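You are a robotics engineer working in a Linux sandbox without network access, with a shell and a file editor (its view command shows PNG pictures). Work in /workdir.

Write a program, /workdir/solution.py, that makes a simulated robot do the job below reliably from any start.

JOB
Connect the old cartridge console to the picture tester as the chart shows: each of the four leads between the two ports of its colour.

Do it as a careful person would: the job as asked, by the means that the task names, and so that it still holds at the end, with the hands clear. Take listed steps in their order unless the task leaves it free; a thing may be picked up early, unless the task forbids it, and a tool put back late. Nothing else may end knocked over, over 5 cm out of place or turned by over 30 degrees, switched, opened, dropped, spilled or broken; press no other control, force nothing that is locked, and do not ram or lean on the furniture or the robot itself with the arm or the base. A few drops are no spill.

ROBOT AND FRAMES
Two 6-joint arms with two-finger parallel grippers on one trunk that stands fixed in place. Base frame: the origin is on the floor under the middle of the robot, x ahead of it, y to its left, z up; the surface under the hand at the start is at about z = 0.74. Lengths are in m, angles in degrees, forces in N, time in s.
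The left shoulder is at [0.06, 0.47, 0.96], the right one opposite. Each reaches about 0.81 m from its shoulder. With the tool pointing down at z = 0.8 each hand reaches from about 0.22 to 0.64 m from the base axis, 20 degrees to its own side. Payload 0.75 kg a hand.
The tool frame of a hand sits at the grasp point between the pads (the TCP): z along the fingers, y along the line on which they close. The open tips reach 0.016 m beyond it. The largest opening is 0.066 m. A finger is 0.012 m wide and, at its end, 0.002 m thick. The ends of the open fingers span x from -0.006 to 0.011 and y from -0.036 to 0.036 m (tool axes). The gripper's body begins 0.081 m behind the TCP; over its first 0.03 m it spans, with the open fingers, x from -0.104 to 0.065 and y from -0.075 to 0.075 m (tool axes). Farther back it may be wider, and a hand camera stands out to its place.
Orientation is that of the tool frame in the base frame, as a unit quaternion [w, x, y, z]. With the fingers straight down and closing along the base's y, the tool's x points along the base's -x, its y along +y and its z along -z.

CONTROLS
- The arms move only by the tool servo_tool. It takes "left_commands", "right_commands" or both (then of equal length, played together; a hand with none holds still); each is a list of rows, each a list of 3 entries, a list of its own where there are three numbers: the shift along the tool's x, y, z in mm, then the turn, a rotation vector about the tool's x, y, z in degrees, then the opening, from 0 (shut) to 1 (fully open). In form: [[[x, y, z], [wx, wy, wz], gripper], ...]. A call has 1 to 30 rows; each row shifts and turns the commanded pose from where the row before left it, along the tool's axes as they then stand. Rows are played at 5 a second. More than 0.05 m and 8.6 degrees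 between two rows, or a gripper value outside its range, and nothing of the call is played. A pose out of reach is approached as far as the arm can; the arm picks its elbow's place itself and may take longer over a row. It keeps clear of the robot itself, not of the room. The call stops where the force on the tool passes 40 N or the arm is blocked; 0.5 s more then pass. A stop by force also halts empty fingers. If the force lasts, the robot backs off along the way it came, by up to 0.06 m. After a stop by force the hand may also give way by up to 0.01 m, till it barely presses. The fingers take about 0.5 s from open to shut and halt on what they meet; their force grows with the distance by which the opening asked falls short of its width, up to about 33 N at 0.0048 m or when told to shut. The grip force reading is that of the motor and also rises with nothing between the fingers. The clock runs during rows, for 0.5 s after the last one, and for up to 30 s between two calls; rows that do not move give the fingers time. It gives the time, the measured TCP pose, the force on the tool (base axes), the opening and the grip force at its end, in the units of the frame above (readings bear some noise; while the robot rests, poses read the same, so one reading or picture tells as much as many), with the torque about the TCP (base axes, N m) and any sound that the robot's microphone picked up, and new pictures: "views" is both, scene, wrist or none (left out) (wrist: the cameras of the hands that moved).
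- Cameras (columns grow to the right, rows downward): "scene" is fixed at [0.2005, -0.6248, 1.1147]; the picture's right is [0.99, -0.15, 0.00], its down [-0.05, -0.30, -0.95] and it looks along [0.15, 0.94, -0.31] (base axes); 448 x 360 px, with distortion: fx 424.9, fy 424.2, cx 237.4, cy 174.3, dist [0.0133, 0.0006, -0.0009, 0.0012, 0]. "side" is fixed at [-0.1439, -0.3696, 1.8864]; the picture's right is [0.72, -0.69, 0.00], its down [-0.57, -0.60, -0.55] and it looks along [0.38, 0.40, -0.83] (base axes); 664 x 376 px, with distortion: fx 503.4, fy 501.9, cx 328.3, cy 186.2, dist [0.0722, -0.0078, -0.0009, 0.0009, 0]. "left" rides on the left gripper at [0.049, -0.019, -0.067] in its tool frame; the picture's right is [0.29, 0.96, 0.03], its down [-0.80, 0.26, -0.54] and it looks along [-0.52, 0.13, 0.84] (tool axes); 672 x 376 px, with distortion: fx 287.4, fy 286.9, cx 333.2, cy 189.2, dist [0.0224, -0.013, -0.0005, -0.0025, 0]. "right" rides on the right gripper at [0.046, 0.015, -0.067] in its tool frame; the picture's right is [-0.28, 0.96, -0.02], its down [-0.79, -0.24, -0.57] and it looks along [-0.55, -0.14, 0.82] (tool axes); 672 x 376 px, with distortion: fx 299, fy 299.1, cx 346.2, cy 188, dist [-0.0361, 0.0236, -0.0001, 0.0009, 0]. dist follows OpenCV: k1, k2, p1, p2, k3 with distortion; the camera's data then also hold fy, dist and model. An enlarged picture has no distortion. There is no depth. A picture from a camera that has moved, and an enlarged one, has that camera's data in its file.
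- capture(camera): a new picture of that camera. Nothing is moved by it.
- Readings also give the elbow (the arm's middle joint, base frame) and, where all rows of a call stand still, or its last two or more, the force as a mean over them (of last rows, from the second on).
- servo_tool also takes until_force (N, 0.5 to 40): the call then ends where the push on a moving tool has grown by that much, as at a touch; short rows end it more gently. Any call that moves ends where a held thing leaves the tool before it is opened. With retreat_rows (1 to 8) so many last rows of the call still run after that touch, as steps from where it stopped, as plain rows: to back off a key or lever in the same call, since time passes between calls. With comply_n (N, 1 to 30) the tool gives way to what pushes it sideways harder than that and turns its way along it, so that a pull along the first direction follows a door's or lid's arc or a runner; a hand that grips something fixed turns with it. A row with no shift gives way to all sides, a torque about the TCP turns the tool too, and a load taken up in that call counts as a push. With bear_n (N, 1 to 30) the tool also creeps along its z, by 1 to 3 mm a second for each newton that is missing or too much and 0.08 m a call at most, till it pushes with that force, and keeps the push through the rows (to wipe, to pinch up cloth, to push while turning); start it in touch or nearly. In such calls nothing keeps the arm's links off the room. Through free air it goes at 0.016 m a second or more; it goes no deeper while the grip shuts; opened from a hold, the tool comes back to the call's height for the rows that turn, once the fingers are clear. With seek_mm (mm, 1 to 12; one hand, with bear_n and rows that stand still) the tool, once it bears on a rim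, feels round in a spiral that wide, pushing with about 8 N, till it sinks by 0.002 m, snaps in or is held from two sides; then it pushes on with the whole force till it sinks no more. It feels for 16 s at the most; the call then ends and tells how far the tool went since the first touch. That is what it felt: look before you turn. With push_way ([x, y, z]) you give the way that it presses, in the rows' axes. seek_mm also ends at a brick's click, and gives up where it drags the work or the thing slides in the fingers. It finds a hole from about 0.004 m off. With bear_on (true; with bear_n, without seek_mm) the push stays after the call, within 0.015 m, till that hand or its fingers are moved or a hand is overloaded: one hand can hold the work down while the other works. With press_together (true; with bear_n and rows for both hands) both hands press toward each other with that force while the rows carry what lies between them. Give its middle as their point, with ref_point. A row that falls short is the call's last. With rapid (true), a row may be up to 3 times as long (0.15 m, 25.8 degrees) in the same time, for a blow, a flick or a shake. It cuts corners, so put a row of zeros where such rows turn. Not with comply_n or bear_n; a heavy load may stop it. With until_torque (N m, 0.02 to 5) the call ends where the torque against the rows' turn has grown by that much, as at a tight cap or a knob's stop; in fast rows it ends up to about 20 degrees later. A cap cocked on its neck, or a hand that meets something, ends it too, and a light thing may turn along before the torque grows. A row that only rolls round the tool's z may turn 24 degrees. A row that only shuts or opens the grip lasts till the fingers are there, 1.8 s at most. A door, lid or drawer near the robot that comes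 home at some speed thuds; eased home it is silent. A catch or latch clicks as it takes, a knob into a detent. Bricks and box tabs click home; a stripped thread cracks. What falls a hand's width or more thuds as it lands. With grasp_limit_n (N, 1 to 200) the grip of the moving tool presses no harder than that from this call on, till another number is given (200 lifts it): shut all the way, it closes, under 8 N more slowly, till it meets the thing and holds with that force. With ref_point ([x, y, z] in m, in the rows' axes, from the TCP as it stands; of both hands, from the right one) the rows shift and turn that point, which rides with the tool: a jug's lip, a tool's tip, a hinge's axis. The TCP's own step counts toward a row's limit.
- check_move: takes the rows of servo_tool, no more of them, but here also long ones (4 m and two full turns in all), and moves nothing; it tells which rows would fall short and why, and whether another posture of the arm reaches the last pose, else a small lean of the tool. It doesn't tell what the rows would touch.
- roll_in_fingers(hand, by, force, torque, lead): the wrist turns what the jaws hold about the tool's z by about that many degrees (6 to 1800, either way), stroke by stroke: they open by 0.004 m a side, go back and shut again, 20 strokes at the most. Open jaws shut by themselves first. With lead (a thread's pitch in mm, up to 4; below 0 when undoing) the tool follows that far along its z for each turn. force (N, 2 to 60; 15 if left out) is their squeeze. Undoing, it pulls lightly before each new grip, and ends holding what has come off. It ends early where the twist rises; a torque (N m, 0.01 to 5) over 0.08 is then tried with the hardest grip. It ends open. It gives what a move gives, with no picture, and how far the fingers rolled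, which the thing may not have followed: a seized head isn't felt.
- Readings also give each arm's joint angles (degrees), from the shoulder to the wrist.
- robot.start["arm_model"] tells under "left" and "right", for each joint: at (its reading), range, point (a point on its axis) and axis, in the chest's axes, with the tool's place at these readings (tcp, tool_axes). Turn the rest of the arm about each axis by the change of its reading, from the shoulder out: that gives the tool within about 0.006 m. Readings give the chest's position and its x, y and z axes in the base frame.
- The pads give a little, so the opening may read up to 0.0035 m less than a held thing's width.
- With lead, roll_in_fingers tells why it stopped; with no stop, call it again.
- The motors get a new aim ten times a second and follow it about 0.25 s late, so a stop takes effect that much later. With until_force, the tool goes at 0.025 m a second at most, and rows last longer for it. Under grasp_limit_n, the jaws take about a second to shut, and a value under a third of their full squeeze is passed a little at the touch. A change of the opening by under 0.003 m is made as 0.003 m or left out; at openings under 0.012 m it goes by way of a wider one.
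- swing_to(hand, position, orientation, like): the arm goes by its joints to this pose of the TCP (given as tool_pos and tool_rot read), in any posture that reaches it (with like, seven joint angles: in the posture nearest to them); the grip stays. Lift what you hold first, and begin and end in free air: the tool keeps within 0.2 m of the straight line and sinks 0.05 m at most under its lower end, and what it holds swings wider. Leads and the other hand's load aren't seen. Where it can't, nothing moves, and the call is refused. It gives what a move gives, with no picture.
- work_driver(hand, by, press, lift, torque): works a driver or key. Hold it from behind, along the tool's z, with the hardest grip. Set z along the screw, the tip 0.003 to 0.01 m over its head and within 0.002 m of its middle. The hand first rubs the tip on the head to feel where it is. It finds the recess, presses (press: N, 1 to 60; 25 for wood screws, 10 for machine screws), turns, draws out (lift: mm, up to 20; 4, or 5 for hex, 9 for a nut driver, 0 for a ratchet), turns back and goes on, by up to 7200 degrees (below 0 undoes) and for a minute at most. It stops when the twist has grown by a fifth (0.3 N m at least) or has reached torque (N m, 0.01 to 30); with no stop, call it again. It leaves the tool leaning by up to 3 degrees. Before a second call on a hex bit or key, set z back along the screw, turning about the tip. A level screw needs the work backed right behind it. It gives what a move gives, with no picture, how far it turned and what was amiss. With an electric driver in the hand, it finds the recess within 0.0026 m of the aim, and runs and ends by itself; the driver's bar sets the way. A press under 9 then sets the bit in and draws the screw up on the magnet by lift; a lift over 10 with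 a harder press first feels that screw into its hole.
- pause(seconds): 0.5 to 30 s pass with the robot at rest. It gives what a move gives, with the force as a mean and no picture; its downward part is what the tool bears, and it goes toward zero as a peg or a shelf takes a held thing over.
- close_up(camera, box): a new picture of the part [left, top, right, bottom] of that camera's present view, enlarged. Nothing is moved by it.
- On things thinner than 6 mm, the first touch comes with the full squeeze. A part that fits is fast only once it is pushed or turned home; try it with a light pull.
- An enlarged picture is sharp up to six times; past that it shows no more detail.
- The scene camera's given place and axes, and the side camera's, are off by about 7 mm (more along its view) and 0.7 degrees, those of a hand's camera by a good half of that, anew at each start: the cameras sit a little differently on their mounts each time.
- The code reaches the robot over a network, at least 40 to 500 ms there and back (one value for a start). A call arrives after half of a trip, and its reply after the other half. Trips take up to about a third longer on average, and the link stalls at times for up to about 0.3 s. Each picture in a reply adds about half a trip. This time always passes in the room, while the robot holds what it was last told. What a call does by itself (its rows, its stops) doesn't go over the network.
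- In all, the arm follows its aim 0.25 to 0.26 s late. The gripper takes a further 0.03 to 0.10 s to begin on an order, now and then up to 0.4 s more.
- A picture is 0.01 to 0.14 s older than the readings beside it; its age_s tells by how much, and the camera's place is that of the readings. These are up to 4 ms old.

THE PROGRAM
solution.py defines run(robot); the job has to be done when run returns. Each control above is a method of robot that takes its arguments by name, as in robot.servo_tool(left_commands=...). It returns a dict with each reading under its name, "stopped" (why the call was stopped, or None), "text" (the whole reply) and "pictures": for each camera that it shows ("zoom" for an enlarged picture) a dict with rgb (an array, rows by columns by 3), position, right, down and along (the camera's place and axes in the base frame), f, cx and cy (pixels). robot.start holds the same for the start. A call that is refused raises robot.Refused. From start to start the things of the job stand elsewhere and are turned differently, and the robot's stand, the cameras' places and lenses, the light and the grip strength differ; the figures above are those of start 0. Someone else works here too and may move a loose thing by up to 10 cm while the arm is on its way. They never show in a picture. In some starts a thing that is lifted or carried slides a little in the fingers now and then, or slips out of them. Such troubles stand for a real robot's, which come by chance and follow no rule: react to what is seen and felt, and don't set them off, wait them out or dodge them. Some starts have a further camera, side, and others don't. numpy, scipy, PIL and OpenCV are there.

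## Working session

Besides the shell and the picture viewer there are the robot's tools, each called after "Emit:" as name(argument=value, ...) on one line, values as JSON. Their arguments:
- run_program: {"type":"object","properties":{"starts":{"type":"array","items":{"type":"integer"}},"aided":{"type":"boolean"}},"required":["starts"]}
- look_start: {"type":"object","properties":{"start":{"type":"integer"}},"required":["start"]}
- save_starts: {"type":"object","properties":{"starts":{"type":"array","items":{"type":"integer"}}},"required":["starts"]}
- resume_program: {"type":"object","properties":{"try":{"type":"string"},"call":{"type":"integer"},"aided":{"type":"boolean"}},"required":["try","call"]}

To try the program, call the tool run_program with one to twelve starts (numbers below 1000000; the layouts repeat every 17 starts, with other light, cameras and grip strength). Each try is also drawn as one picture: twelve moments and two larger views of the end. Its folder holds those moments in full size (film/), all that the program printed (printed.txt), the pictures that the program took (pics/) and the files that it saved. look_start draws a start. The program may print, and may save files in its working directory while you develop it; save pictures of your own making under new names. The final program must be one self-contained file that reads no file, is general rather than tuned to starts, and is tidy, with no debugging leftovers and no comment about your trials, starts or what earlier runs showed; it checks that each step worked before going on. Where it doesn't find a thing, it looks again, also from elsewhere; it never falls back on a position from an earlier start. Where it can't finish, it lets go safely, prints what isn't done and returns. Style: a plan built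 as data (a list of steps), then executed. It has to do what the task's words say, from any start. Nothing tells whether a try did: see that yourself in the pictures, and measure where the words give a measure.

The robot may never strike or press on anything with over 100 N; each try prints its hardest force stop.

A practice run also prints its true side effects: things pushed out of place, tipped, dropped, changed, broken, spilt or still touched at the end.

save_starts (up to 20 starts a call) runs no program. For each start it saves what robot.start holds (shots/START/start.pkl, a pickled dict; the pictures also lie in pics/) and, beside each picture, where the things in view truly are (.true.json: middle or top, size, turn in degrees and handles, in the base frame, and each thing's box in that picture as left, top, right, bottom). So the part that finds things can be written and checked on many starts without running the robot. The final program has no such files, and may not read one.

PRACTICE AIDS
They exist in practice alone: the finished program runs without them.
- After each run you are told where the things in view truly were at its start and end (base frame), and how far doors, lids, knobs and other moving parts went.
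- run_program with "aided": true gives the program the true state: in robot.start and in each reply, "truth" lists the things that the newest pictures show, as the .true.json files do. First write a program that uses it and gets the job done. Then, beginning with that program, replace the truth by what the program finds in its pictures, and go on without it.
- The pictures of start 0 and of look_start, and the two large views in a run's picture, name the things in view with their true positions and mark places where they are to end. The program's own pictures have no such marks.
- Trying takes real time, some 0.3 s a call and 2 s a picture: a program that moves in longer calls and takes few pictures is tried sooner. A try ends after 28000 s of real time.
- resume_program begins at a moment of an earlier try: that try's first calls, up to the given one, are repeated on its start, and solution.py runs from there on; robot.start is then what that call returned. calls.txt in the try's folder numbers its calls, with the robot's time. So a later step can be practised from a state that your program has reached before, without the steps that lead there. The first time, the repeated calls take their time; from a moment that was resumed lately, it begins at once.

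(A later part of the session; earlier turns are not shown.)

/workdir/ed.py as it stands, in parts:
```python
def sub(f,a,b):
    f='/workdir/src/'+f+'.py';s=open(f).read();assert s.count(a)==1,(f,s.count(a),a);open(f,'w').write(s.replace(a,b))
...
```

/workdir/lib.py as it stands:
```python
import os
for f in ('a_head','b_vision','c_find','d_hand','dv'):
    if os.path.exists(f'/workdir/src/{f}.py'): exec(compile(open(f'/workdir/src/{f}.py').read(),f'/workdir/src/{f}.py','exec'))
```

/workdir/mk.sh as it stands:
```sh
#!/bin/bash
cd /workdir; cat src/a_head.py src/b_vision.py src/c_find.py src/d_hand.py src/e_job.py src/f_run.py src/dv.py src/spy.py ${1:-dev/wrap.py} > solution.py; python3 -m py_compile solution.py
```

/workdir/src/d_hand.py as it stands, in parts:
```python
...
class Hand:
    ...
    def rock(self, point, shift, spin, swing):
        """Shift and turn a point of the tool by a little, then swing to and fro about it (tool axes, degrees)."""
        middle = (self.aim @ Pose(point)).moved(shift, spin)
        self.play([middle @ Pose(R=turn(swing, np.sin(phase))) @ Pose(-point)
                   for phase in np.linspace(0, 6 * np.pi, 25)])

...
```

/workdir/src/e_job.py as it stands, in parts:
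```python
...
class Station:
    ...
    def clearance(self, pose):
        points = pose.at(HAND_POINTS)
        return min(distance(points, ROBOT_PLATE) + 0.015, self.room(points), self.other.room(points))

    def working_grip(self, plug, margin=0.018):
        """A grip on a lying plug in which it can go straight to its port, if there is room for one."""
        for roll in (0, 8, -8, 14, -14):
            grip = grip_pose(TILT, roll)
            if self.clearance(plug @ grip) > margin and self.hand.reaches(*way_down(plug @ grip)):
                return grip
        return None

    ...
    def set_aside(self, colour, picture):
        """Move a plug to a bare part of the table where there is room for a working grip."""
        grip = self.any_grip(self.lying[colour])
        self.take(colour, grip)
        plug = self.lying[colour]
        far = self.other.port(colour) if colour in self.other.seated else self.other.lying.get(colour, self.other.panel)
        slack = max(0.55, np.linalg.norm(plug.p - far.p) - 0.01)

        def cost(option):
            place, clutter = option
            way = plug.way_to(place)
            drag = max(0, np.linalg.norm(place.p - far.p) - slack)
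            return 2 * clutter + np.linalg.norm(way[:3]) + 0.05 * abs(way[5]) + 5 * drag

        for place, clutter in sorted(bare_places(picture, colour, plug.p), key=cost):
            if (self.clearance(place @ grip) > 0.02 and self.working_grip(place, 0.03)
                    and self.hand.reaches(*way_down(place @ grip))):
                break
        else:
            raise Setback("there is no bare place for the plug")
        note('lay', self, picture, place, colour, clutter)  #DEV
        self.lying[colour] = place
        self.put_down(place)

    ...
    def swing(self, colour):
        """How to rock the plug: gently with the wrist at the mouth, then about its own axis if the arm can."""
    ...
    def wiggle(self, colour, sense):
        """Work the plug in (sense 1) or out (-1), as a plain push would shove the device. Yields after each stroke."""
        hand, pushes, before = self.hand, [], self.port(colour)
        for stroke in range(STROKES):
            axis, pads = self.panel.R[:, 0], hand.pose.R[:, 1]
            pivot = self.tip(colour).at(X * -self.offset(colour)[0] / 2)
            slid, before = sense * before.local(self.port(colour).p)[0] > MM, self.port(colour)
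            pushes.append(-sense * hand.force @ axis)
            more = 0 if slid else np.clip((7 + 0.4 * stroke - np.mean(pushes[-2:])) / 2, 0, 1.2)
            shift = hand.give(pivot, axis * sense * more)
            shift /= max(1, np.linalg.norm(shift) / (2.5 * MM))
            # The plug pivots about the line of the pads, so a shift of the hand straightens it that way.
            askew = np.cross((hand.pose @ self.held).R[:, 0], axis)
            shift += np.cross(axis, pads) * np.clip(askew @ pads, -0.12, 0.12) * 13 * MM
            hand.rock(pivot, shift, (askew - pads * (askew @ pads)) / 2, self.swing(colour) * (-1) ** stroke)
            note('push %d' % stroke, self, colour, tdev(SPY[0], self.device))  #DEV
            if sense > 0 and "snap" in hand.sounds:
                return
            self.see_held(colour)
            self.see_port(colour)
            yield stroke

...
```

```bash
cd /workdir && cat src/b_vision.py src/c_find.py; cat t19.py rep.py ed.py dev/g2.py
```

```text
# ---------------------------------------------------------------- fitting outlines to pictures

Edge = namedtuple("Edge", "colour points along outward")
Fit = namedtuple("Fit", "pose share count")


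class Picture:
    """An undistorted picture, with the camera's place corrected by mount (camera axes)."""

    def __init__(self, shot, mount):
        self.rgb = shot["rgb"].astype(np.float32)
        self.size = np.array(self.rgb.shape[1::-1])
        self.f, self.centre = shot["f"], np.array([shot["cx"], shot["cy"]])
        R = rotation(rotation_vector(np.c_[shot["right"], shot["down"], shot["along"]]))
        self.camera = Pose(shot["position"] + R @ mount, R)
        self.clear = np.pad(np.ones(self.size[::-1] - 6, np.float32), 3)
        self.gradients = {}

    def project(self, points):
        local = self.camera.local(points)
        return local[..., :2] / np.maximum(local[..., 2:], MM) * self.f + self.centre

    def hide(self, points):
        """Disregard the part of the picture that a convex thing covers."""
        corners = np.clip(self.project(points), -5000, 5000).round().astype(np.int32)
        cv2.fillConvexPoly(self.clear, cv2.convexHull(corners), 0)

    def sees(self, points):
        pixels = self.project(points)
        return sample(self.clear, pixels.reshape(-1, *pixels.shape[-2:])).reshape(pixels.shape[:-1]) == 1

    def gradient(self, colour, blur):
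        """The gradient of a colour's channel without smooth shading, in units of the picture's noise."""
        if (colour, blur) not in self.gradients:
            channel = self.rgb @ np.float32(CHANNEL[colour])
            band = cv2.GaussianBlur(channel, (0, 0), blur) - cv2.GaussianBlur(channel, (0, 0), 3 * blur)
            slope = np.dstack(np.gradient(band)[::-1])
            self.gradients[colour, blur] = slope / (3 * np.median(np.linalg.norm(slope, axis=2)) + 0.3 / blur)
        return self.gradients[colour, blur]

    def direction(self, colour, blur):
        """The gradient's direction, fading out where there is no edge."""
        slope = self.gradient(colour, blur)
        return slope / np.sqrt(1 + np.sum(slope ** 2, 2, keepdims=True))

    def trace(self, edge):
        """An edge's pixels and its outward normals there."""
        pixels = self.project(edge.points)
        normals = unit(self.project(edge.points + edge.along * 1e-4) - pixels)[..., ::-1] * (1, -1)
        outward = self.project(edge.points + edge.outward * 1e-4) - pixels
        return pixels, normals * np.sign(np.sum(normals * outward, -1, keepdims=True))


def sample(image, pixels, interpolation=cv2.INTER_LINEAR):
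    return cv2.remap(image, pixels.astype(np.float32), None, interpolation)


def panel_outline(device, plugged, length=0):
    """The rings round the ports, and so much of the plugs in them. A panel's frame has x into the device and z up."""
    angles = np.linspace(0, 2 * np.pi, 48, endpoint=False)[:, None]

    def edges(pose, eye):
        for colour, place in PORTS[device].items():
            middle = pose.at(Y * place * MM)
            side = unit(np.cross(pose.R[:, 0], eye - middle))
            outward = np.cos(angles) * side + np.sin(angles) * np.cross(side, pose.R[:, 0])
            along = np.roll(outward, 12, 0)
            part = slice(25 if colour in plugged else 48)
            radius = BLACK_RING if colour == "black" else RING
            yield Edge(colour, middle + outward[part] * radius, along[part], outward[part])
            if colour != "black" and colour not in plugged:
                radius = HOLE if colour == "white" else RING_INSIDE
                yield Edge(colour, middle + outward[::2] * radius, along[::2], -outward[::2])
            if colour in plugged and length:
                yield from islice(plug_outline(colour, length)(Pose(middle, pose.R), eye), 2)
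    return edges


def plug_outline(colour, length):
    """So much of a plug's two sides, and its shoulder."""
    behind = np.linspace(1.5 * MM, length, 24)[:, None]
    radius = np.interp(behind, *PROFILE)
    angles = np.radians(np.linspace(-60, 60, 17))[:, None]

    def edges(pose, eye):
        axis = pose.R[:, 0]
        side = np.cross(axis, eye - pose.p)
        sine = radius / np.linalg.norm(side)
        side = unit(side)
        top = np.cross(side, axis)
        for sign in (1, -1):
            outward = sign * side * np.sqrt(1 - sine ** 2) + top * sine
            yield Edge(colour, pose.p - behind * axis + radius * outward, axis, outward)
        # Seen from the front, only the thin barrel of the black plug leaves the far rim in sight.
        rim = -top if colour == "black" and axis @ (eye - pose.p) > 0 else top
        yield Edge(colour, pose.p + (RADIUS - 0.4 * MM) * (np.cos(angles) * rim + np.sin(angles) * side),
                   np.cos(angles) * side - np.sin(angles) * rim, axis)
    return edges


def finger_outline(width):
    """The ends of both fingers, in the tool frame."""
    def edges(pose, eye):
        for sign in (1, -1):
            for start, end, outward in FINGER_EDGES:
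                line = np.linspace(start, end, 16) * MM + Y * width / 2
                points = pose.at(line * (1, sign, 1))
                yield Edge("black", points, unit(points[1] - points[0]), pose.R @ np.multiply(outward, (1, sign, 1)))
    return edges


def finger_hulls(width):
    """Corners of each finger in the tool frame."""
    finger = MM * np.array([(6.5, 0, 16.5), (6.5, 2, 16.5), (-6.5, 0, 16.5), (20, 0, -45), (20, 25, -45),
                            (-17, 0, -45), (-17, 25, -45)]) + Y * width / 2
    return finger, finger * (1, -1, 1)


def plug_hull(length):
    """Points round so much of a plug, in its frame."""
    rim = np.array([turn(X, degrees) @ Y for degrees in range(0, 360, 20)])
    return np.vstack([rim * 4.5 * MM + X * 6 * MM, rim * 6.4 * MM, rim * 6.4 * MM - X * length])


def agreement(picture, edge, shifts=np.zeros((1, 2)), blur=1.5):
    """How well the picture's gradients match an edge, for each shift in pixels."""
    pixels, normals = picture.trace(edge)
    found = sample(picture.direction(edge.colour, blur), pixels[:, None] + shifts)
    return -np.einsum("psk,pk->s", found, normals)


def search(picture, outline, guess, reach, scales=(1,), turns=(0,)):
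    """The guess, shifted by up to reach, scaled and turned in the picture so that it matches best."""
    camera = picture.camera
    sight = guess.p - camera.p
    pixel = sight @ camera.R[:, 2] / picture.f
    blur = max(1.5, round(reach / pixel / 25))
    steps = np.linspace(-1, 1, int(reach / pixel / blur) * 2 + 1) * reach / pixel
    shifts = np.array(list(product(steps, steps)))
    matches = []
    for scale, degrees in product(scales, turns):
        pose = Pose(camera.p + sight * scale, turn(unit(sight), degrees) @ guess.R)
        scores = sum(agreement(picture, edge, shifts, blur) for edge in outline(pose, camera.p))
        matches.append((scores.max(), pose.moved(camera.R[:, :2] @ shifts[scores.argmax()] * pixel * scale)))
    return max(matches, key=lambda match: match[0])[1]


def nearest_edges(picture, edge, reach, blur):
    """Where the picture has an edge near each point of the given one, its normal and its weight."""
    pixels, normals = picture.trace(edge)
    steps = np.arange(-reach - 0.5, reach + 0.51, 0.5)
    slopes = sample(picture.gradient(edge.colour, blur), pixels[:, None] + steps[:, None] * normals[:, None],
                    cv2.INTER_CUBIC)
    fall = -np.einsum("psk,pk->ps", slopes, normals)
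    square = fall > 0.85 * np.linalg.norm(slopes, axis=2)
    peaks = (fall[:, 1:-1] >= fall[:, :-2]) & (fall[:, 1:-1] > fall[:, 2:]) & square[:, 1:-1]
    best = np.argmax(fall[:, 1:-1] * peaks * np.exp(-0.5 * (steps[1:-1] / reach) ** 2), 1) + 1
    before, peak, after = (fall[np.arange(len(fall)), best + i] for i in (-1, 0, 1))
    offsets = steps[best] + np.clip(0.25 * (before - after) / np.minimum(before - 2 * peak + after, -1e-6), -1, 1)
    return pixels + offsets[:, None] * normals, normals, np.clip(peak - 0.6, 0, 1) * peaks.any(1)


def refine(picture, outline, pose, guess, spread):
    """Fit an outline to the edges near it. spread is how far the pose may lie from the guess."""
    eye = picture.camera.p

    def points(pose):
        return np.vstack([edge.points for edge in outline(pose, eye)])

    def errors(pose):
        return np.r_[np.sum((picture.project(points(pose)) - found) * normals, 1), guess.way_to(pose) / spread]

    enlarged = np.linalg.norm(pose.p - eye) / picture.f < 0.17 * MM
    for reach, blur in [(9, 2)] * int(enlarged) + [(4, 1.5), (2.5, 1), (2, 1)]:
        parts = [nearest_edges(picture, edge, reach, blur) for edge in outline(pose, eye)]
        found, normals, weights = map(np.concatenate, zip(*parts))
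        visible = picture.sees(points(pose))
        for tolerance in reach / np.arange(1, 5):
            error = errors(pose)
            J = np.array([errors(pose.moved(step[:3], step[3:])) - error for step in np.eye(6) * 1e-6]) / 1e-6
            trust = np.r_[weights * visible / (1 + (error[:-6] / tolerance) ** 2) ** 2, np.ones(6)]
            pose = pose.moved(*np.split(-np.linalg.solve(J * trust @ J.T, J * trust @ error), 2))
    good = visible & (weights > 0.3) & (np.abs(errors(pose)[:-6]) < 1.5)
    DBG.update(xy=picture.project(points(pose)), good=good, visible=visible, err=errors(pose)[:-6], found=found, normals=normals)  #DEV
    return Fit(pose, good.sum() / max(visible.sum(), 1), good.sum())


# ---------------------------------------------------------------- finding things

def level_grid(centre, reach, step):
    line = np.arange(-round(reach / step), round(reach / step) + 1) * step
    return centre + line[:, None, None] * X + line[None, :, None] * Y


def peaks(scores, count):
    """Rows and columns of the highest local maxima."""
    places = np.argwhere((scores >= cv2.dilate(scores, np.ones((9, 9)))) & (scores > 0))
    return sorted(map(tuple, places), key=lambda place: -scores[place])[:count]


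def find_fingers(picture, tool, width):
    outline = finger_outline(width)
    start = search(picture, outline, tool, 12 * MM, np.arange(0.85, 1.16, 0.03))
    fit = refine(picture, outline, start, tool, np.repeat([0.02, 0.005], 3))
    return fit.pose if fit.share > 0.65 else None


def find_panel(picture, device, plugged, guess, reach):
    """A device's front panel: pairs of rings suggest poses, and all four rings confirm one."""
    eye, outline = picture.camera.p, panel_outline(device, plugged, 14 * MM)
    pixel = picture.camera.local(guess.p)[2] / picture.f
    blur = max(1, round(MM / pixel))
    grid = level_grid(guess.p, reach + 0.075, 1.2 * MM)
    matches = dict.fromkeys(CHANNEL, 0)
    for edge in outline(guess, eye):
        ring = edge._replace(points=edge.points - guess.R[:, 1] * PORTS[device][edge.colour] * MM)
        for point, normal in zip(ring.points[::2], picture.trace(ring)[1][::2]):
            found = sample(picture.direction(edge.colour, blur), picture.project(grid + point - guess.p))
            matches[edge.colour] -= found @ normal
    rings = [(PORTS[device][colour] * MM, grid[place]) for colour in matches for place in peaks(matches[colour], 12)]
    poses = []
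    for (first, a), (second, b) in combinations(rings, 2):
        if first != second:
            across = (b - a) / (second - first)
            scale = np.linalg.norm(across)
            if abs(scale - 1) < 0.2 and across[1] > 0.6 * scale:
                poses.append(Pose(eye + (a - first * across - eye) / scale, rotation(Z * angle_about(Z, Y, across))))
    poses.sort(key=lambda pose: -sum(agreement(picture, edge, blur=blur + 0.5)[0] for edge in outline(pose, eye)))
    poses = poses[:4] + [search(picture, outline, guess, 0.025, np.arange(0.85, 1.16, 0.03), (-2, 0, 2))]
    fits = [refine(picture, outline, pose, pose, np.repeat([0.03, 0.04], 3)) for pose in poses]
    DBG.update(fits=fits)  #DEV
    fits = [fit for fit in fits if fit.share > (0.55 if fit is fits[-1] else 0.68) and fit.count > 60]
    return max(fits, key=lambda fit: fit.count).pose if fits else None


def port_is_empty(picture, device, panel, colour):
    """Tells whether a port looks much more like an empty one than like one with its plug in."""
    def match(plugged):
        outline = panel_outline(device, plugged, 14 * MM)
        edges = [edge for edge in outline(panel, picture.camera.p) if edge.colour == colour]
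        scores = sum(agreement(picture, edge, np.array([*product(range(-2, 3), repeat=2)]), 1) for edge in edges)
        return scores.max() / sum(len(edge.points) for edge in edges)
    return match([]) > match([colour]) + 0.25


def find_held(picture, colour, guess):
    """A plug between the fingers, where it may have slid along its length."""
    outline, fits = plug_outline(colour, 11 * MM), []
    for slide in (0, -3, 3, -6, 6):
        start = search(picture, outline, guess @ Pose(X * slide * MM), 2 * MM, (0.95, 1, 1.05), (-4, 0, 4))
        fits.append(refine(picture, outline, start, guess, np.repeat([0.02, 0.15], 3)))
        if fits[-1].share > 0.9 and fits[-1].count > 30:
            break
    best = max(fits, key=lambda fit: fit.share * (fit.count > 16))
    refine(picture, outline, best.pose, guess, np.repeat([0.02, 0.15], 3)); DBG.update(best=best)  #DEV
    return best.pose if best.share > 0.65 and best.count > 16 else None


def top_view(picture, grid):
    """The colours at the points of a level millimetre grid, and those of the ground round them."""
    rgb = sample(picture.rgb, np.clip(picture.project(grid), 0, picture.size - 1))
    return rgb, cv2.medianBlur(rgb.astype(np.uint8), 45)


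def likeness(colour, rgb, ground):
    """From 0 to 1, how much pixels look like this colour on this ground."""
    red, green, blue = np.moveaxis(np.log((rgb + 8) / (ground + 8.0)), -1, 0)
    value = {"red": (red - green) / 0.7, "yellow": (green - blue) / 0.6, "white": blue / 0.3, "black": -red / 0.5}
    return np.clip(2 * value[colour] - 0.7, 0, 1)


def find_plug(picture, colour, centre, reach, least=1.15):
    """A plug that lies on the table within reach of centre."""
    grid = level_grid(centre, reach + 0.04, MM)
    rgb, ground = top_view(picture, grid)
    like = np.where(picture.sees(grid), likeness(colour, rgb, ground), 0.3).astype(np.float32)
    border = cv2.morphologyEx(np.log(ground + np.float32(8)), cv2.MORPH_GRADIENT, np.ones((15, 15))).max(2)
    headings = [turn(Z, degrees) for degrees in range(0, 360, 10)]
    scores = []
    for R in headings:
        ahead, aside, _ = np.moveaxis(level_grid(np.zeros(3), 0.045, MM) @ R / MM, -1, 0)
        parts = [(0.85, -30, 0, 0, 5), (0.15, -45, -32, 0, 1.5),
                 (-0.5, -30, 0, 8, 11), (-0.3, 1, 18, 0, 6), (-0.3, -45, -36, 4, 8)]
        kernel = 0
        for weight, back, front, inner, outer in parts:
            inside = (ahead > back) & (ahead < front) & (np.abs(aside) >= inner) & (np.abs(aside) < outer)
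            kernel = kernel + weight * inside / inside.sum()
        scores.append(cv2.filter2D(like, -1, kernel))
    best = (np.max(scores, 0) - np.clip(border - 0.15, 0, 0.12)) * picture.sees(grid)
    outline, fits = plug_outline(colour, 38 * MM), []
    for place in peaks(best - 0.5, 4):
        guess = Pose(grid[place], headings[np.argmax([score[place] for score in scores])])
        start = search(picture, outline, guess, 8 * MM, (0.88, 0.94, 1, 1.06, 1.12), (-5, 0, 5))
        fit = refine(picture, outline, start, guess, np.array([0.02, 0.02, 0.008, 0.03, 0.03, 0.3]))
        fits.append((fit.count / 100 + best[place], fit.pose, fit.count, best[place], dict(DBG)))
    DBG.update(fits=fits)  #DEV
    fits = [fit for fit in fits if fit[0] > least]
    return max(fits, key=lambda fit: fit[0])[1] if fits else None


def bare_places(picture, colour, centre):
    """Poses near centre where a plug would lie on the table clear of the other leads."""
    grid = level_grid(centre, 0.2, MM)
    rgb, ground = top_view(picture, grid)
    tint = np.diff(np.log(ground + 8.0), axis=2)
    off_table = np.abs(tint - np.median(tint[170:230, 170:230], (0, 1))).sum(2) > 0.15
    leads = np.max([likeness(other, rgb, ground) for other in CHANNEL if other != colour], 0) > 0.6
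    taken = np.float32(leads | off_table | ~picture.sees(grid))
    for degrees in range(-120, 121, 20):
        R = turn(Z, degrees)
        ahead, aside, _ = np.moveaxis(level_grid(np.zeros(3), 0.045, MM) @ R / MM, -1, 0)
        footprint = (np.abs(ahead + 15) < 26) & (np.abs(aside) < 18)
        clutter = cv2.filter2D(taken, -1, footprint / footprint.sum())
        for place, share in zip(grid[40:-40:8, 40:-40:8].reshape(-1, 3), clutter[40:-40:8, 40:-40:8].ravel()):
            if share < 0.2:
                yield Pose(place, R), share

exec(open('lib.py').read());exec(open('src/e_job.py').read());os.chdir('/tmp');exec(open('/workdir/src/spy.py').read());print=builtins.print
class R: pass
run,n,dev,colour=sys.argv[1],int(sys.argv[2]),sys.argv[3],sys.argv[4]
S=restore(R(),run,n);s=S[dev=='console'];pic=next(cases(run,'find_plug',[n]))[2];plug=s.lying[colour];grip=s.any_grip(plug)
print(plug.p,s.panel.p,np.degrees(np.arcsin(grip.R[:2,2])),grip.R[0,0])
for tilt in (0,15,-15,30,-30): print(tilt,[(round(1000*s.clearance(plug@grip_pose(tilt,r,f))),round(s.hand.chain.leeway(way_down(plug@grip_pose(tilt,r,f))))) for f in (0,180) for r in (0,8,-8,16,-16)])
O=sorted(bare_places(pic,colour,plug.p),key=lambda o:2*o[1]+np.linalg.norm(plug.way_to(o[0])[:3])+.1*abs(plug.way_to(o[0])[5]));k=0
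for i,(p,c) in enumerate(O):
    if s.working_grip(p,.022):
        print(i,np.round(plug.way_to(p)[[0,1,5]]*1000),round(c,3),round(1000*s.clearance(p@grip)),bool(s.working_grip(p,.03)),s.hand.reaches(*way_down(p@grip)));k+=1
        if k>8: break
print(np.linalg.norm(plug.p-s.other.lying[colour].p))
import sys,glob,re
for g in sys.argv[1:]:
  for d in sorted(glob.glob(f'/workdir/runs/{g}*'),key=lambda d:int(d.split('start')[1])):
    print('#####',d.split('/')[-1]);txt=open(d+'/out.txt').read()
    for b in txt.split('== ')[1:]:
        L=b.split('\n');o=[]
        for i,l in enumerate(L):
            if ' lay ' in l: o.append('aside')
            if ' workplace [' in l: o.append('slide'+re.sub(r'\.\d| -?0\.0|[\[\]\']','',l.split('workplace')[1]))
            if ' shut ' in l and not 0.0088<float(l.split()[-1])<0.0106: o.append('w'+l.split()[-1])
            if ' roll ' in l:
                t=float(re.search(r'tilt (\S+)',L[i-1]).group(1))
                if abs(t-36)>4: o.append('T%.0f'%t)
            if ' hold ' in l and l.endswith('None'): o.append('nohold')
            if ' panel None' in l: o.append('nopanel')
            if 'SETBACK' in l or 'CRASH' in l: o.append(l.strip()[:110].replace('SETBACK','!!'))
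            if 'EVENT' in l and 'snap None' not in l: o.append(l.strip()[:90].replace('EVENT ','').replace('servo_tool ',''))
        n=b.count(' steer ')
        if n>10: o.append('st%d'%n)
        p=[l for l in L if ' push ' in l];k=b.count(' push 0 ')
        if p: o.append('p%d'%len(p)+('x%d'%k if k>1 else ''))
        if 'inspect' in L[0]: o+=[str(l.count("'")//2) for l in L[1:] if ' inspect ' in l]
        if o: print('',L[0][0]+L[0].split()[1][:3],*o,end=' |')
    print(' snaps',txt.count(' seated '),re.findall(r't=\d+',txt)[-1],txt[txt.rfind('END'):].strip(),txt[-400:] if 'CRASH' in txt else '')
def sub(f,a,b):
    f='/workdir/src/'+f+'.py';s=open(f).read();assert s.count(a)==1,(f,s.count(a),a);open(f,'w').write(s.replace(a,b))
def cut(f,a,b,new):
    f='/workdir/src/'+f+'.py';s=open(f).read();i=s.index(a);j=s.index(b,i+1) if b else len(s);open(f,'w').write(s[:i]+new+s[j:])
def dev3(robot,dev):
    t=tdev(robot,dev);return np.r_[np.array(t[0][:2])*1000,t[1]] if t else np.zeros(3)
def run(robot):
  try:
    robot=Spy(robot);S=restore(robot,RUN,N);s=S[DEV=='console'];h=s.hand;c=COL;o=[]
    D=pickle.load(open(f'/workdir/runs/{RUN}/log.pkl','rb'));k=[k for k in D['cases'] if k['f']=='find_held' and k['n']<=N and k['res']][-1]
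    s.held=h.pose.inverse()@Pose(*k['res'][1:]);s.see_panel(s.panel,.03);s.see_held(c);s.see_port(c);s.see_port(c)
    d0=dev3(robot,DEV)
    for i in s.wiggle(c,1):
        o.append('%.0f/%.1f/%.0f/%.1f'%(-h.force@s.panel.R[:,0],s.offset(c)[0]*1000,np.degrees(np.arcsin(s.held.R[2,0])),s.held.p@s.held.R[:,0]*1000))
        if i>12: break
  except Exception: say('VAR',traceback.format_exc()[-200:].replace('\n',' '))
  finally: say('VAR',*o,'snap' in h.sounds,mm(s.held.p),dev3(robot,DEV)-d0);robot.dump()
```

```bash
cd /workdir && cat show.py sheet.py; ls runs | tail -20; ls runs/040_start4 | head -30
```

```text
exec(open('lib.py').read())
D=pickle.load(open(f'runs/{sys.argv[1]}/log.pkl','rb'));L=D['log']
for n in sys.argv[2:]:
    l=L[int(n)-1];r=l['res'];a=l['args'];h=a.get('hand') or a.get('camera') or ('left' if 'left_commands' in a else 'right')
    if l['name']=='close_up': continue
    print(n,l['name'][:5],h[0],np.round(np.array(r[h+'_tool_pos'])*1000),'q',np.round(r[h+'_joint angles'])[Chain.JOINTS],'F',np.round(r[h+'_contact_force']),'w',r[h+'_gripper_width'],[x[:230] for x in r['text'].split('\n') if not x.startswith(('left_','right_','chest','t:','truth','heard'))][:2])
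import sys,pickle,glob,re,cv2,numpy as np
# usage: sheet.py out cols width tagregex runglob...
out,cols,w,rx=sys.argv[1],int(sys.argv[2]),int(sys.argv[3]),sys.argv[4]
ims=[]
for g in sys.argv[5:]:
  for d in sorted(glob.glob('runs/'+g)):
    D=pickle.load(open(d+'/log.pkl','rb'))
    for l in D['log']:
        ms=[m for m in D.get('marks',[]) if m[0]==l['n']];tag=(ms[0][1] if ms else l['tag'])+' #%d'%l['n']
        if l['name']=='close_up' and re.search(rx,tag):
            im=cv2.cvtColor(l['res']['pictures']['zoom']['rgb'],cv2.COLOR_RGB2BGR)
            for m in ms:
              for k in m[2]:
                for (x,y),gd,v in zip(k['xy'],k['good'],k['visible']):
                    if v: cv2.circle(im,(int(x*16),int(y*16)),14,(0,255,0) if gd else (255,0,255),-1,cv2.LINE_AA,4)
            im=cv2.resize(im,(w,w*378//672),interpolation=cv2.INTER_AREA)
            cv2.putText(im,d.split('start')[1]+' '+tag,(3,12),0,.4,(0,255,0),1);ims.append(im)
print(len(ims));ims=ims[:24]
while len(ims)%cols: ims.append(ims[0]*0)
cv2.imwrite('v/'+out,np.vstack([np.hstack(ims[i:i+cols]) for i in range(0,len(ims),cols)]))
031_start3
031_start4
032_start0
032_start4
033_start0
033_start4
034_start0
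034_start4
035_start4
036_start4
037_start0
038_start4
039_start0
039_start4
040_start0
040_start10
040_start3
040_start4
041_start3
042_start3
calls.txt
film
film.png
log.pkl
m
out.txt
pics
printed.txt
solution.py
```

```bash
cd /workdir && python3 - <<'E'
from ed import *
sub('e_job',"0.05 * abs(way[5]) + 5 * drag","0.15 * abs(way[5]) + 2 * drag")
sub('e_job',"self.clearance(place @ grip) > 0.02 and self.working_grip(place, 0.03)","self.clearance(place @ grip) > 0.015 and self.working_grip(place, 0.024)")
sub('e_job',"""            hand.rock(pivot, shift, (askew - pads * (askew @ pads)) / 2, self.swing(colour) * (-1) ** stroke)
""","""            with suppress(Setback):
                hand.rock(pivot, shift, (askew - pads * (askew @ pads)) / 2, self.swing(colour) * (-1) ** stroke)
""")
E
./mk.sh
```

```text
(no output)
```

Emit:
run_program(starts=[0,3,10], aided=true)

```text
start 0: the program ran to its end; ended at 464 s after 367 calls; force stops 0; side effects: av left tester plug is still touched; picture: runs/043_start0/film.png
truly, at the start (base frame, m): red lead middle [0.257, 0.157, 0.742]; red plug middle [0.259, 0.441, 0.745], turned 0.0 degrees; red plug middle [0.255, -0.126, 0.745], turned 0.0 degrees; black lead middle [0.322, 0.216, 0.742]; black plug middle [0.345, 0.488, 0.745], turned 18.0 degrees; black plug middle [0.297, -0.063, 0.745], turned -6.0 degrees; yellow lead middle [0.331, 0.152, 0.743]; yellow plug middle [0.328, 0.435, 0.745], turned 0.0 degrees; yellow plug middle [0.334, -0.131, 0.745], turned 1.0 degrees; white lead middle [0.381, 0.189, 0.742]; white plug middle [0.391, 0.472, 0.745], turned -2.0 degrees; white plug middle [0.371, -0.095, 0.745], turned -2.0 degrees; picture tester middle [0.465, -0.009, 0.782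], turned -83.0 degrees; old cartridge console middle [0.465, 0.316, 0.786], turned -82.0 degrees; wiring chart middle [0.663, 0.103, 0.881], turned -91.0 degrees
truly, at the end (base frame, m): red lead middle [0.27, 0.143, 0.747]; red plug middle [0.403, 0.242, 0.775], turned -80.0 degrees; red plug middle [0.255, -0.112, 0.745], turned 0.0 degrees; black lead middle [0.328, 0.211, 0.748]; black plug middle [0.384, 0.378, 0.775], turned -83.0 degrees; black plug middle [0.303, -0.054, 0.745], turned -5.0 degrees; yellow lead middle [0.317, 0.149, 0.748]; yellow plug middle [0.392, 0.319, 0.775], turned -81.0 degrees; yellow plug middle [0.33, -0.12, 0.745], turned -179.0 degrees; white lead middle [0.347, 0.186, 0.751]; white plug middle [0.398, 0.28, 0.775], turned -83.0 degrees; white plug middle [0.372, -0.07, 0.745], turned 180.0 degrees; picture tester middle [0.465, -0.009, 0.782], turned -83.0 degrees; old cartridge console middle [0.46, 0.317, 0.786], turned -82.0 degrees; wiring chart middle [0.663, 0.103, 0.881], turned -91.0 degrees
truly, parts that move: light switch rocker turns from -7 (shut) to 7 (open) degrees: 7 at the start, 7 to 7 on the way, 7 at the end

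start 3: the program ran to its end; ended at 519 s after 367 calls; force stops 0; side effects: av power tester plug is still touched; picture: runs/043_start3/film.png
truly, at the start (base frame, m): red lead middle [0.238, -0.036, 0.745]; red plug middle [0.256, 0.247, 0.748], turned -4.0 degrees; red plug middle [0.221, -0.318, 0.748], turned -4.0 degrees; black lead middle [0.288, -0.028, 0.745]; black plug middle [0.299, 0.255, 0.748], turned -2.0 degrees; black plug middle [0.278, -0.312, 0.748], turned -2.0 degrees; yellow lead middle [0.333, -0.107, 0.745]; yellow plug middle [0.312, 0.175, 0.748], turned 5.0 degrees; yellow plug middle [0.358, -0.389, 0.748], turned 4.0 degrees; white lead middle [0.371, -0.007, 0.745]; white plug middle [0.387, 0.272, 0.748], turned -6.0 degrees; white plug middle [0.33, -0.28, 0.748], turned -25.0 degrees; old cartridge console middle [0.458, 0.051, 0.787], turned -92.0 degrees; picture tester middle [0.445, -0.195, 0.783], turned -83.0 degrees; wiring chart middle [0.642, -0.02, 0.884], turned -93.0 degrees
truly, at the end (base frame, m): red lead middle [0.251, -0.057, 0.75]; red plug middle [0.383, 0.002, 0.777], turned -101.0 degrees; red plug middle [0.221, -0.303, 0.748], turned -4.0 degrees; black lead middle [0.297, -0.025, 0.75]; black plug middle [0.401, 0.134, 0.776], turned -91.0 degrees; black plug middle [0.308, -0.291, 0.748], turned 178.0 degrees; yellow lead middle [0.323, -0.107, 0.749]; yellow plug middle [0.393, 0.078, 0.776], turned -92.0 degrees; yellow plug middle [0.357, -0.379, 0.748], turned 5.0 degrees; white lead middle [0.324, -0.038, 0.754]; white plug middle [0.388, 0.04, 0.777], turned -97.0 degrees; white plug middle [0.321, -0.294, 0.748], turned -173.0 degrees; picture tester middle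 [0.445, -0.195, 0.783], turned -83.0 degrees; old cartridge console middle [0.456, 0.058, 0.787], turned -98.0 degrees; wiring chart middle [0.642, -0.02, 0.884], turned -93.0 degrees
truly, parts that move: light switch rocker turns from -7 (shut) to 7 (open) degrees: 7 at the start, 7 to 7 on the way, 7 at the end

start 10: the program ran to its end; ended at 586 s after 477 calls; force stops 0; side effects: none; picture: runs/043_start10/film.png
truly, at the start (base frame, m): red lead middle [0.34, 0.16, 0.736]; red plug middle [0.399, 0.436, 0.739], turned -14.0 degrees; red plug middle [0.28, -0.115, 0.739], turned -6.0 degrees; black lead middle [0.339, 0.089, 0.739]; black plug middle [0.344, 0.37, 0.739], turned -4.0 degrees; black plug middle [0.297, -0.187, 0.739], turned 166.0 degrees; yellow lead middle [0.364, 0.086, 0.736]; yellow plug middle [0.393, 0.368, 0.739], turned -7.0 degrees; yellow plug middle [0.337, -0.197, 0.739], turned -5.0 degrees; white lead middle [0.401, 0.065, 0.736]; white plug middle [0.428, 0.348, 0.739], turned -5.0 degrees; white plug middle [0.374, -0.217, 0.739], turned -5.0 degrees; picture tester middle [0.485, -0.048, 0.776], turned -97.0 degrees; old cartridge console middle [0.519, 0.241, 0.78], turned -89.0 degrees; wiring chart middle [0.694, 0.074, 0.861], turned -92.0 degrees
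truly, at the end (base frame, m): red lead middle [0.333, 0.125, 0.744]; red plug middle [0.451, 0.172, 0.771], turned -96.0 degrees; red plug middle [0.287, -0.1, 0.74], turned -27.0 degrees; black lead middle [0.328, 0.1, 0.744]; black plug middle [0.448, 0.308, 0.769], turned -87.0 degrees; black plug middle [0.301, -0.173, 0.739], turned 172.0 degrees; yellow lead middle [0.348, 0.105, 0.741]; yellow plug middle [0.449, 0.249, 0.768], turned -82.0 degrees; yellow plug middle [0.343, -0.155, 0.739], turned -5.0 degrees; white lead middle [0.363, 0.073, 0.743]; white plug middle [0.45, 0.21, 0.768], turned -86.0 degrees; white plug middle [0.377, -0.189, 0.739], turned -3.0 degrees; picture tester middle [0.485, -0.048, 0.776], turned -97.0 degrees; old cartridge console middle [0.517, 0.24, 0.78], turned -88.0 degrees; wiring chart middle [0.694, 0.074, 0.861], turned -92.0 degrees
```

```bash
cd /workdir && python3 rep.py 043
```

```text
##### 043_start0
 cyel p4 | cwhi aside p3 | cbla aside p4 | cred st16 p3x2 | twhi w0.0 #367 !! the fingers did not close on the plug alone | snaps 4 t=443 END cpu 88 
##### 043_start3
 cexp nopanel nopanel | cyel p3 | cbla p4 | cwhi aside T41 p5 | cred st16 p5 | twhi aside w0.0198 w0.0 #367 !! the fingers did not close on the plug alone | snaps 4 t=450 END cpu 101 
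##### 043_start10
 cwhi aside st11 p6x2 | cyel aside w0.0106 p4 | cbla p5 | cred p4 | tred aside aside aside #477 !! the plug does not stay where it can be gripped | snaps 4 t=482 END cpu 108 
```

```bash
cd /workdir && for s in 0 3 10; do echo "#### $s"; awk '/^== tester (white|red|black|yellow)/{f=1} f' runs/043_start$s/out.txt | cut -c1-150; done
```

```text
#### 0
== tester white t=443
  #353 survey white [373 -92 736] -92 [(59, 0.96), (31, 0.83)]
  #357 lying white [375 -85 739] -91 [(63, 0.95), (42, 0.85)]
  #359 lying white [374 -84 742] -91 [(62, 0.94), (37, 0.84)]
     sink [-0.2 -0.7 13.2] [-2 -3 2]
     sink [0.4 0.5 11.2] [-2 -3 2]
     sink [1.1 0.6 10.1] [-1 0 4]
     sink [0.9 0.8 9.9] [-1 -0 14]
  #366 down err[-2.1 -1.2 11.8] F[-2 -4 0] toolz[0 24]  room23
  #367 shut 0.0
  #367 SETBACK the fingers did not close on the plug alone
END cpu 88
#### 3
== tester white t=450
  #317 survey white [327 -270 724] -107 [(57, 0.95), (32, 0.78)]
  #321 lying white [333 -278 738] -109 [(60, 0.88), (42, 0.8)]
  #325 lying white [332 -277 743] -109 [(61, 0.94), (46, 0.83)]
     sink [1.7 1.2 13.4] [-0 -0 2]
     sink [-0.7 -0.9 10.6] [0 0 2]
     sink [-1.1 -1.1 9.6] [-9 -7 18]
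  #331 down err[1.3 -0.8 9.6] F[-4 -2 12] toolz[0 24]  room39
  #332 shut 0.0096
  #333 lay [300 -317 743] -100 0.0
     sink [0.7 1.0 13.2] [0 -0 1]
     sink [-1.1 -0.7 10.2] [-1 -0 4]
     sink [0.5 -0.8 9.2] [-5 -4 14]
  #348 survey white [295 -309 723] -97 [(58, 0.96), (38, 0.81)]
  #351 lying white [295 -319 731] -98 [(59, 0.95), (47, 0.81)]
  #354 lying white [296 -316 737] -98 [(59, 0.97), (44, 0.82)]
     sink [0.3 -0.4 14.5] [-0 0 1]
     sink [0.5 0.3 12.2] [-1 -3 2]
     sink [0.9 1.0 10.6] [-1 -0 4]
     sink [1.0 1.0 10.4] [-2 -0 15]
  #361 down err[-1.1 0.7 10.5] F[-1 2 8] toolz[35 7]  room25
  #362 shut 0.0198
  #367 shut 0.0
  #367 SETBACK the fingers did not close on the plug alone
END cpu 101
#### 10
== tester red t=482
  #381 survey red [276 -96 721] -101 [(64, 0.99), (32, 0.73)]
  #384 lying red [279 -101 731] -101 [(62, 0.97), (41, 0.76)]
  #386 lying red [278 -102 733] -101 [(60, 1.0), (42, 0.75)]
     sink [-0.0 -0.1 12.8] [-1 -1 1]
     sink [0.9 0.6 10.7] [-0 1 2]
     sink [-1.0 0.5 7.3] [0 0 2]
     sink [-0.7 -0.3 5.9] [-5 -5 7]
     sink [-0.5 -0.3 5.8] [-5 -9 16]
  #394 down err[0.4 -0.6 5.9] F[-4 -5 12] toolz[0 -0]  room36
  #395 shut 0.0096
  #396 lay [278 -102 733] -100 0.022
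     sink [0.1 1.1 12.7] [-1 -3 2]
     sink [-0.3 1.4 11.2] [0 -0 0]
     sink [-0.8 -0.7 6.8] [-0 -1 1]
     sink [0.7 -0.5 5.7] [-2 -4 7]
  #412 survey red [276 -97 721] -105 [(63, 0.95), (33, 0.74)]
  #416 lying red [280 -102 731] -105 [(61, 0.94), (33, 0.75)]
  #418 lying red [279 -104 734] -105 [(61, 0.96), (13, 0.75)]
     sink [0.5 -0.3 12.7] [0 1 2]
     sink [0.5 0.2 10.0] [-0 1 2]
     sink [-0.6 0.4 5.4] [0 -0 8]
     sink [-0.6 0.3 5.3] [-5 -4 6]
     sink [-0.3 0.4 5.2] [-4 -7 14]
  #426 down err[-0.1 -0.5 5.3] F[-4 -5 13] toolz[0 -0]  room37
  #427 shut 0.0096
  #428 lay [279 -104 734] -100 0.021
     sink [0.4 0.2 13.3] [-1 -2 2]
     sink [-1.4 1.5 10.7] [0 1 2]
     sink [0.2 -1.0 7.8] [-2 -4 1]
     sink [1.8 1.7 5.5] [-3 -4 4]
     sink [1.8 1.7 5.4] [1 1 14]
  #445 survey red [278 -98 721] -109 [(63, 0.99), (33, 0.73)]
  #448 lying red [281 -102 730] -109 [(61, 0.98), (39, 0.75)]
  #450 lying red [280 -104 734] -109 [(60, 1.0), (40, 0.75)]
     sink [-0.2 0.4 14.2] [0 1 2]
     sink [0.6 0.2 11.3] [1 0 1]
     sink [0.5 0.3 8.7] [0 1 2]
     sink [-1.1 -0.6 5.1] [-1 -3 1]
     sink [-0.7 -0.4 5.0] [-2 -7 9]
  #458 down err[0.6 -0.4 5.0] F[-3 -3 10] toolz[0 -0]  room39
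  #459 shut 0.0096
  #460 lay [280 -104 734] -100 0.021
     sink [1.3 1.1 14.9] [-1 -1 1]
     sink [-0.6 0.1 11.7] [0 0 1]
     sink [0.0 -1.1 7.5] [-1 -3 1]
     sink [0.6 0.4 5.2] [-0 -1 4]
     sink [0.6 0.5 5.0] [0 -1 12]
  #477 SETBACK the plug does not stay where it can be gripped
END cpu 108
```

```bash
cd /workdir && python3 sheet.py a.png 3 600 'tester white' '043_start0' '043_start3'; ls runs/043_start0/film; python3 show.py 043_start0 360 361 362 363 364 365 366 367
```

```text
9
00_0s.png
01_26s.png
02_52s.png
03_75s.png
04_99s.png
05_127s.png
06_152s.png
07_191s.png
08_242s.png
09_301s.png
10_377s.png
11_464s.png
360 servo r [363. -68. 774.] q [ 61.  40.  92. -32.  43.  -5.] F [-2. -3.  1.] w 0.024 ["right joints allow a turn about the tool's z of: [180.0, -170.0]"]
361 servo r [369. -67. 768.] q [ 61.  41.  91. -33.  42.  -6.] F [-1. -2.  1.] w 0.024 ["right joints allow a turn about the tool's z of: [180.0, -170.0]"]
362 servo r [370. -67. 764.] q [ 61.  41.  91. -33.  41.  -5.] F [-2. -3.  2.] w 0.024 ["right joints allow a turn about the tool's z of: [180.0, -170.0]"]
363 servo r [370. -66. 762.] q [ 60.  42.  90. -32.  41.  -5.] F [-2. -3.  2.] w 0.024 ["right joints allow a turn about the tool's z of: [180.0, -170.0]"]
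364 servo r [371. -66. 761.] q [ 60.  42.  90. -33.  41.  -5.] F [-1.  0.  4.] w 0.024 ["right joints allow a turn about the tool's z of: [180.0, -170.0]"]
365 servo r [371. -65. 761.] q [ 61.  42.  90. -33.  41.  -5.] F [-1. -0. 14.] w 0.0235 ["right joints allow a turn about the tool's z of: [180.0, -170.0]"]
366 servo r [369. -64. 762.] q [ 61.  42.  90. -32.  42.  -6.] F [-2. -4.  0.] w 0.024 ["right joints allow a turn about the tool's z of: [180.0, -170.0]"]
367 servo r [368. -61. 766.] q [ 61.  41.  90. -32.  42.  -6.] F [-1. -2.  3.] w 0.0 ["right joints allow a turn about the tool's z of: [180.0, -170.0]"]
```

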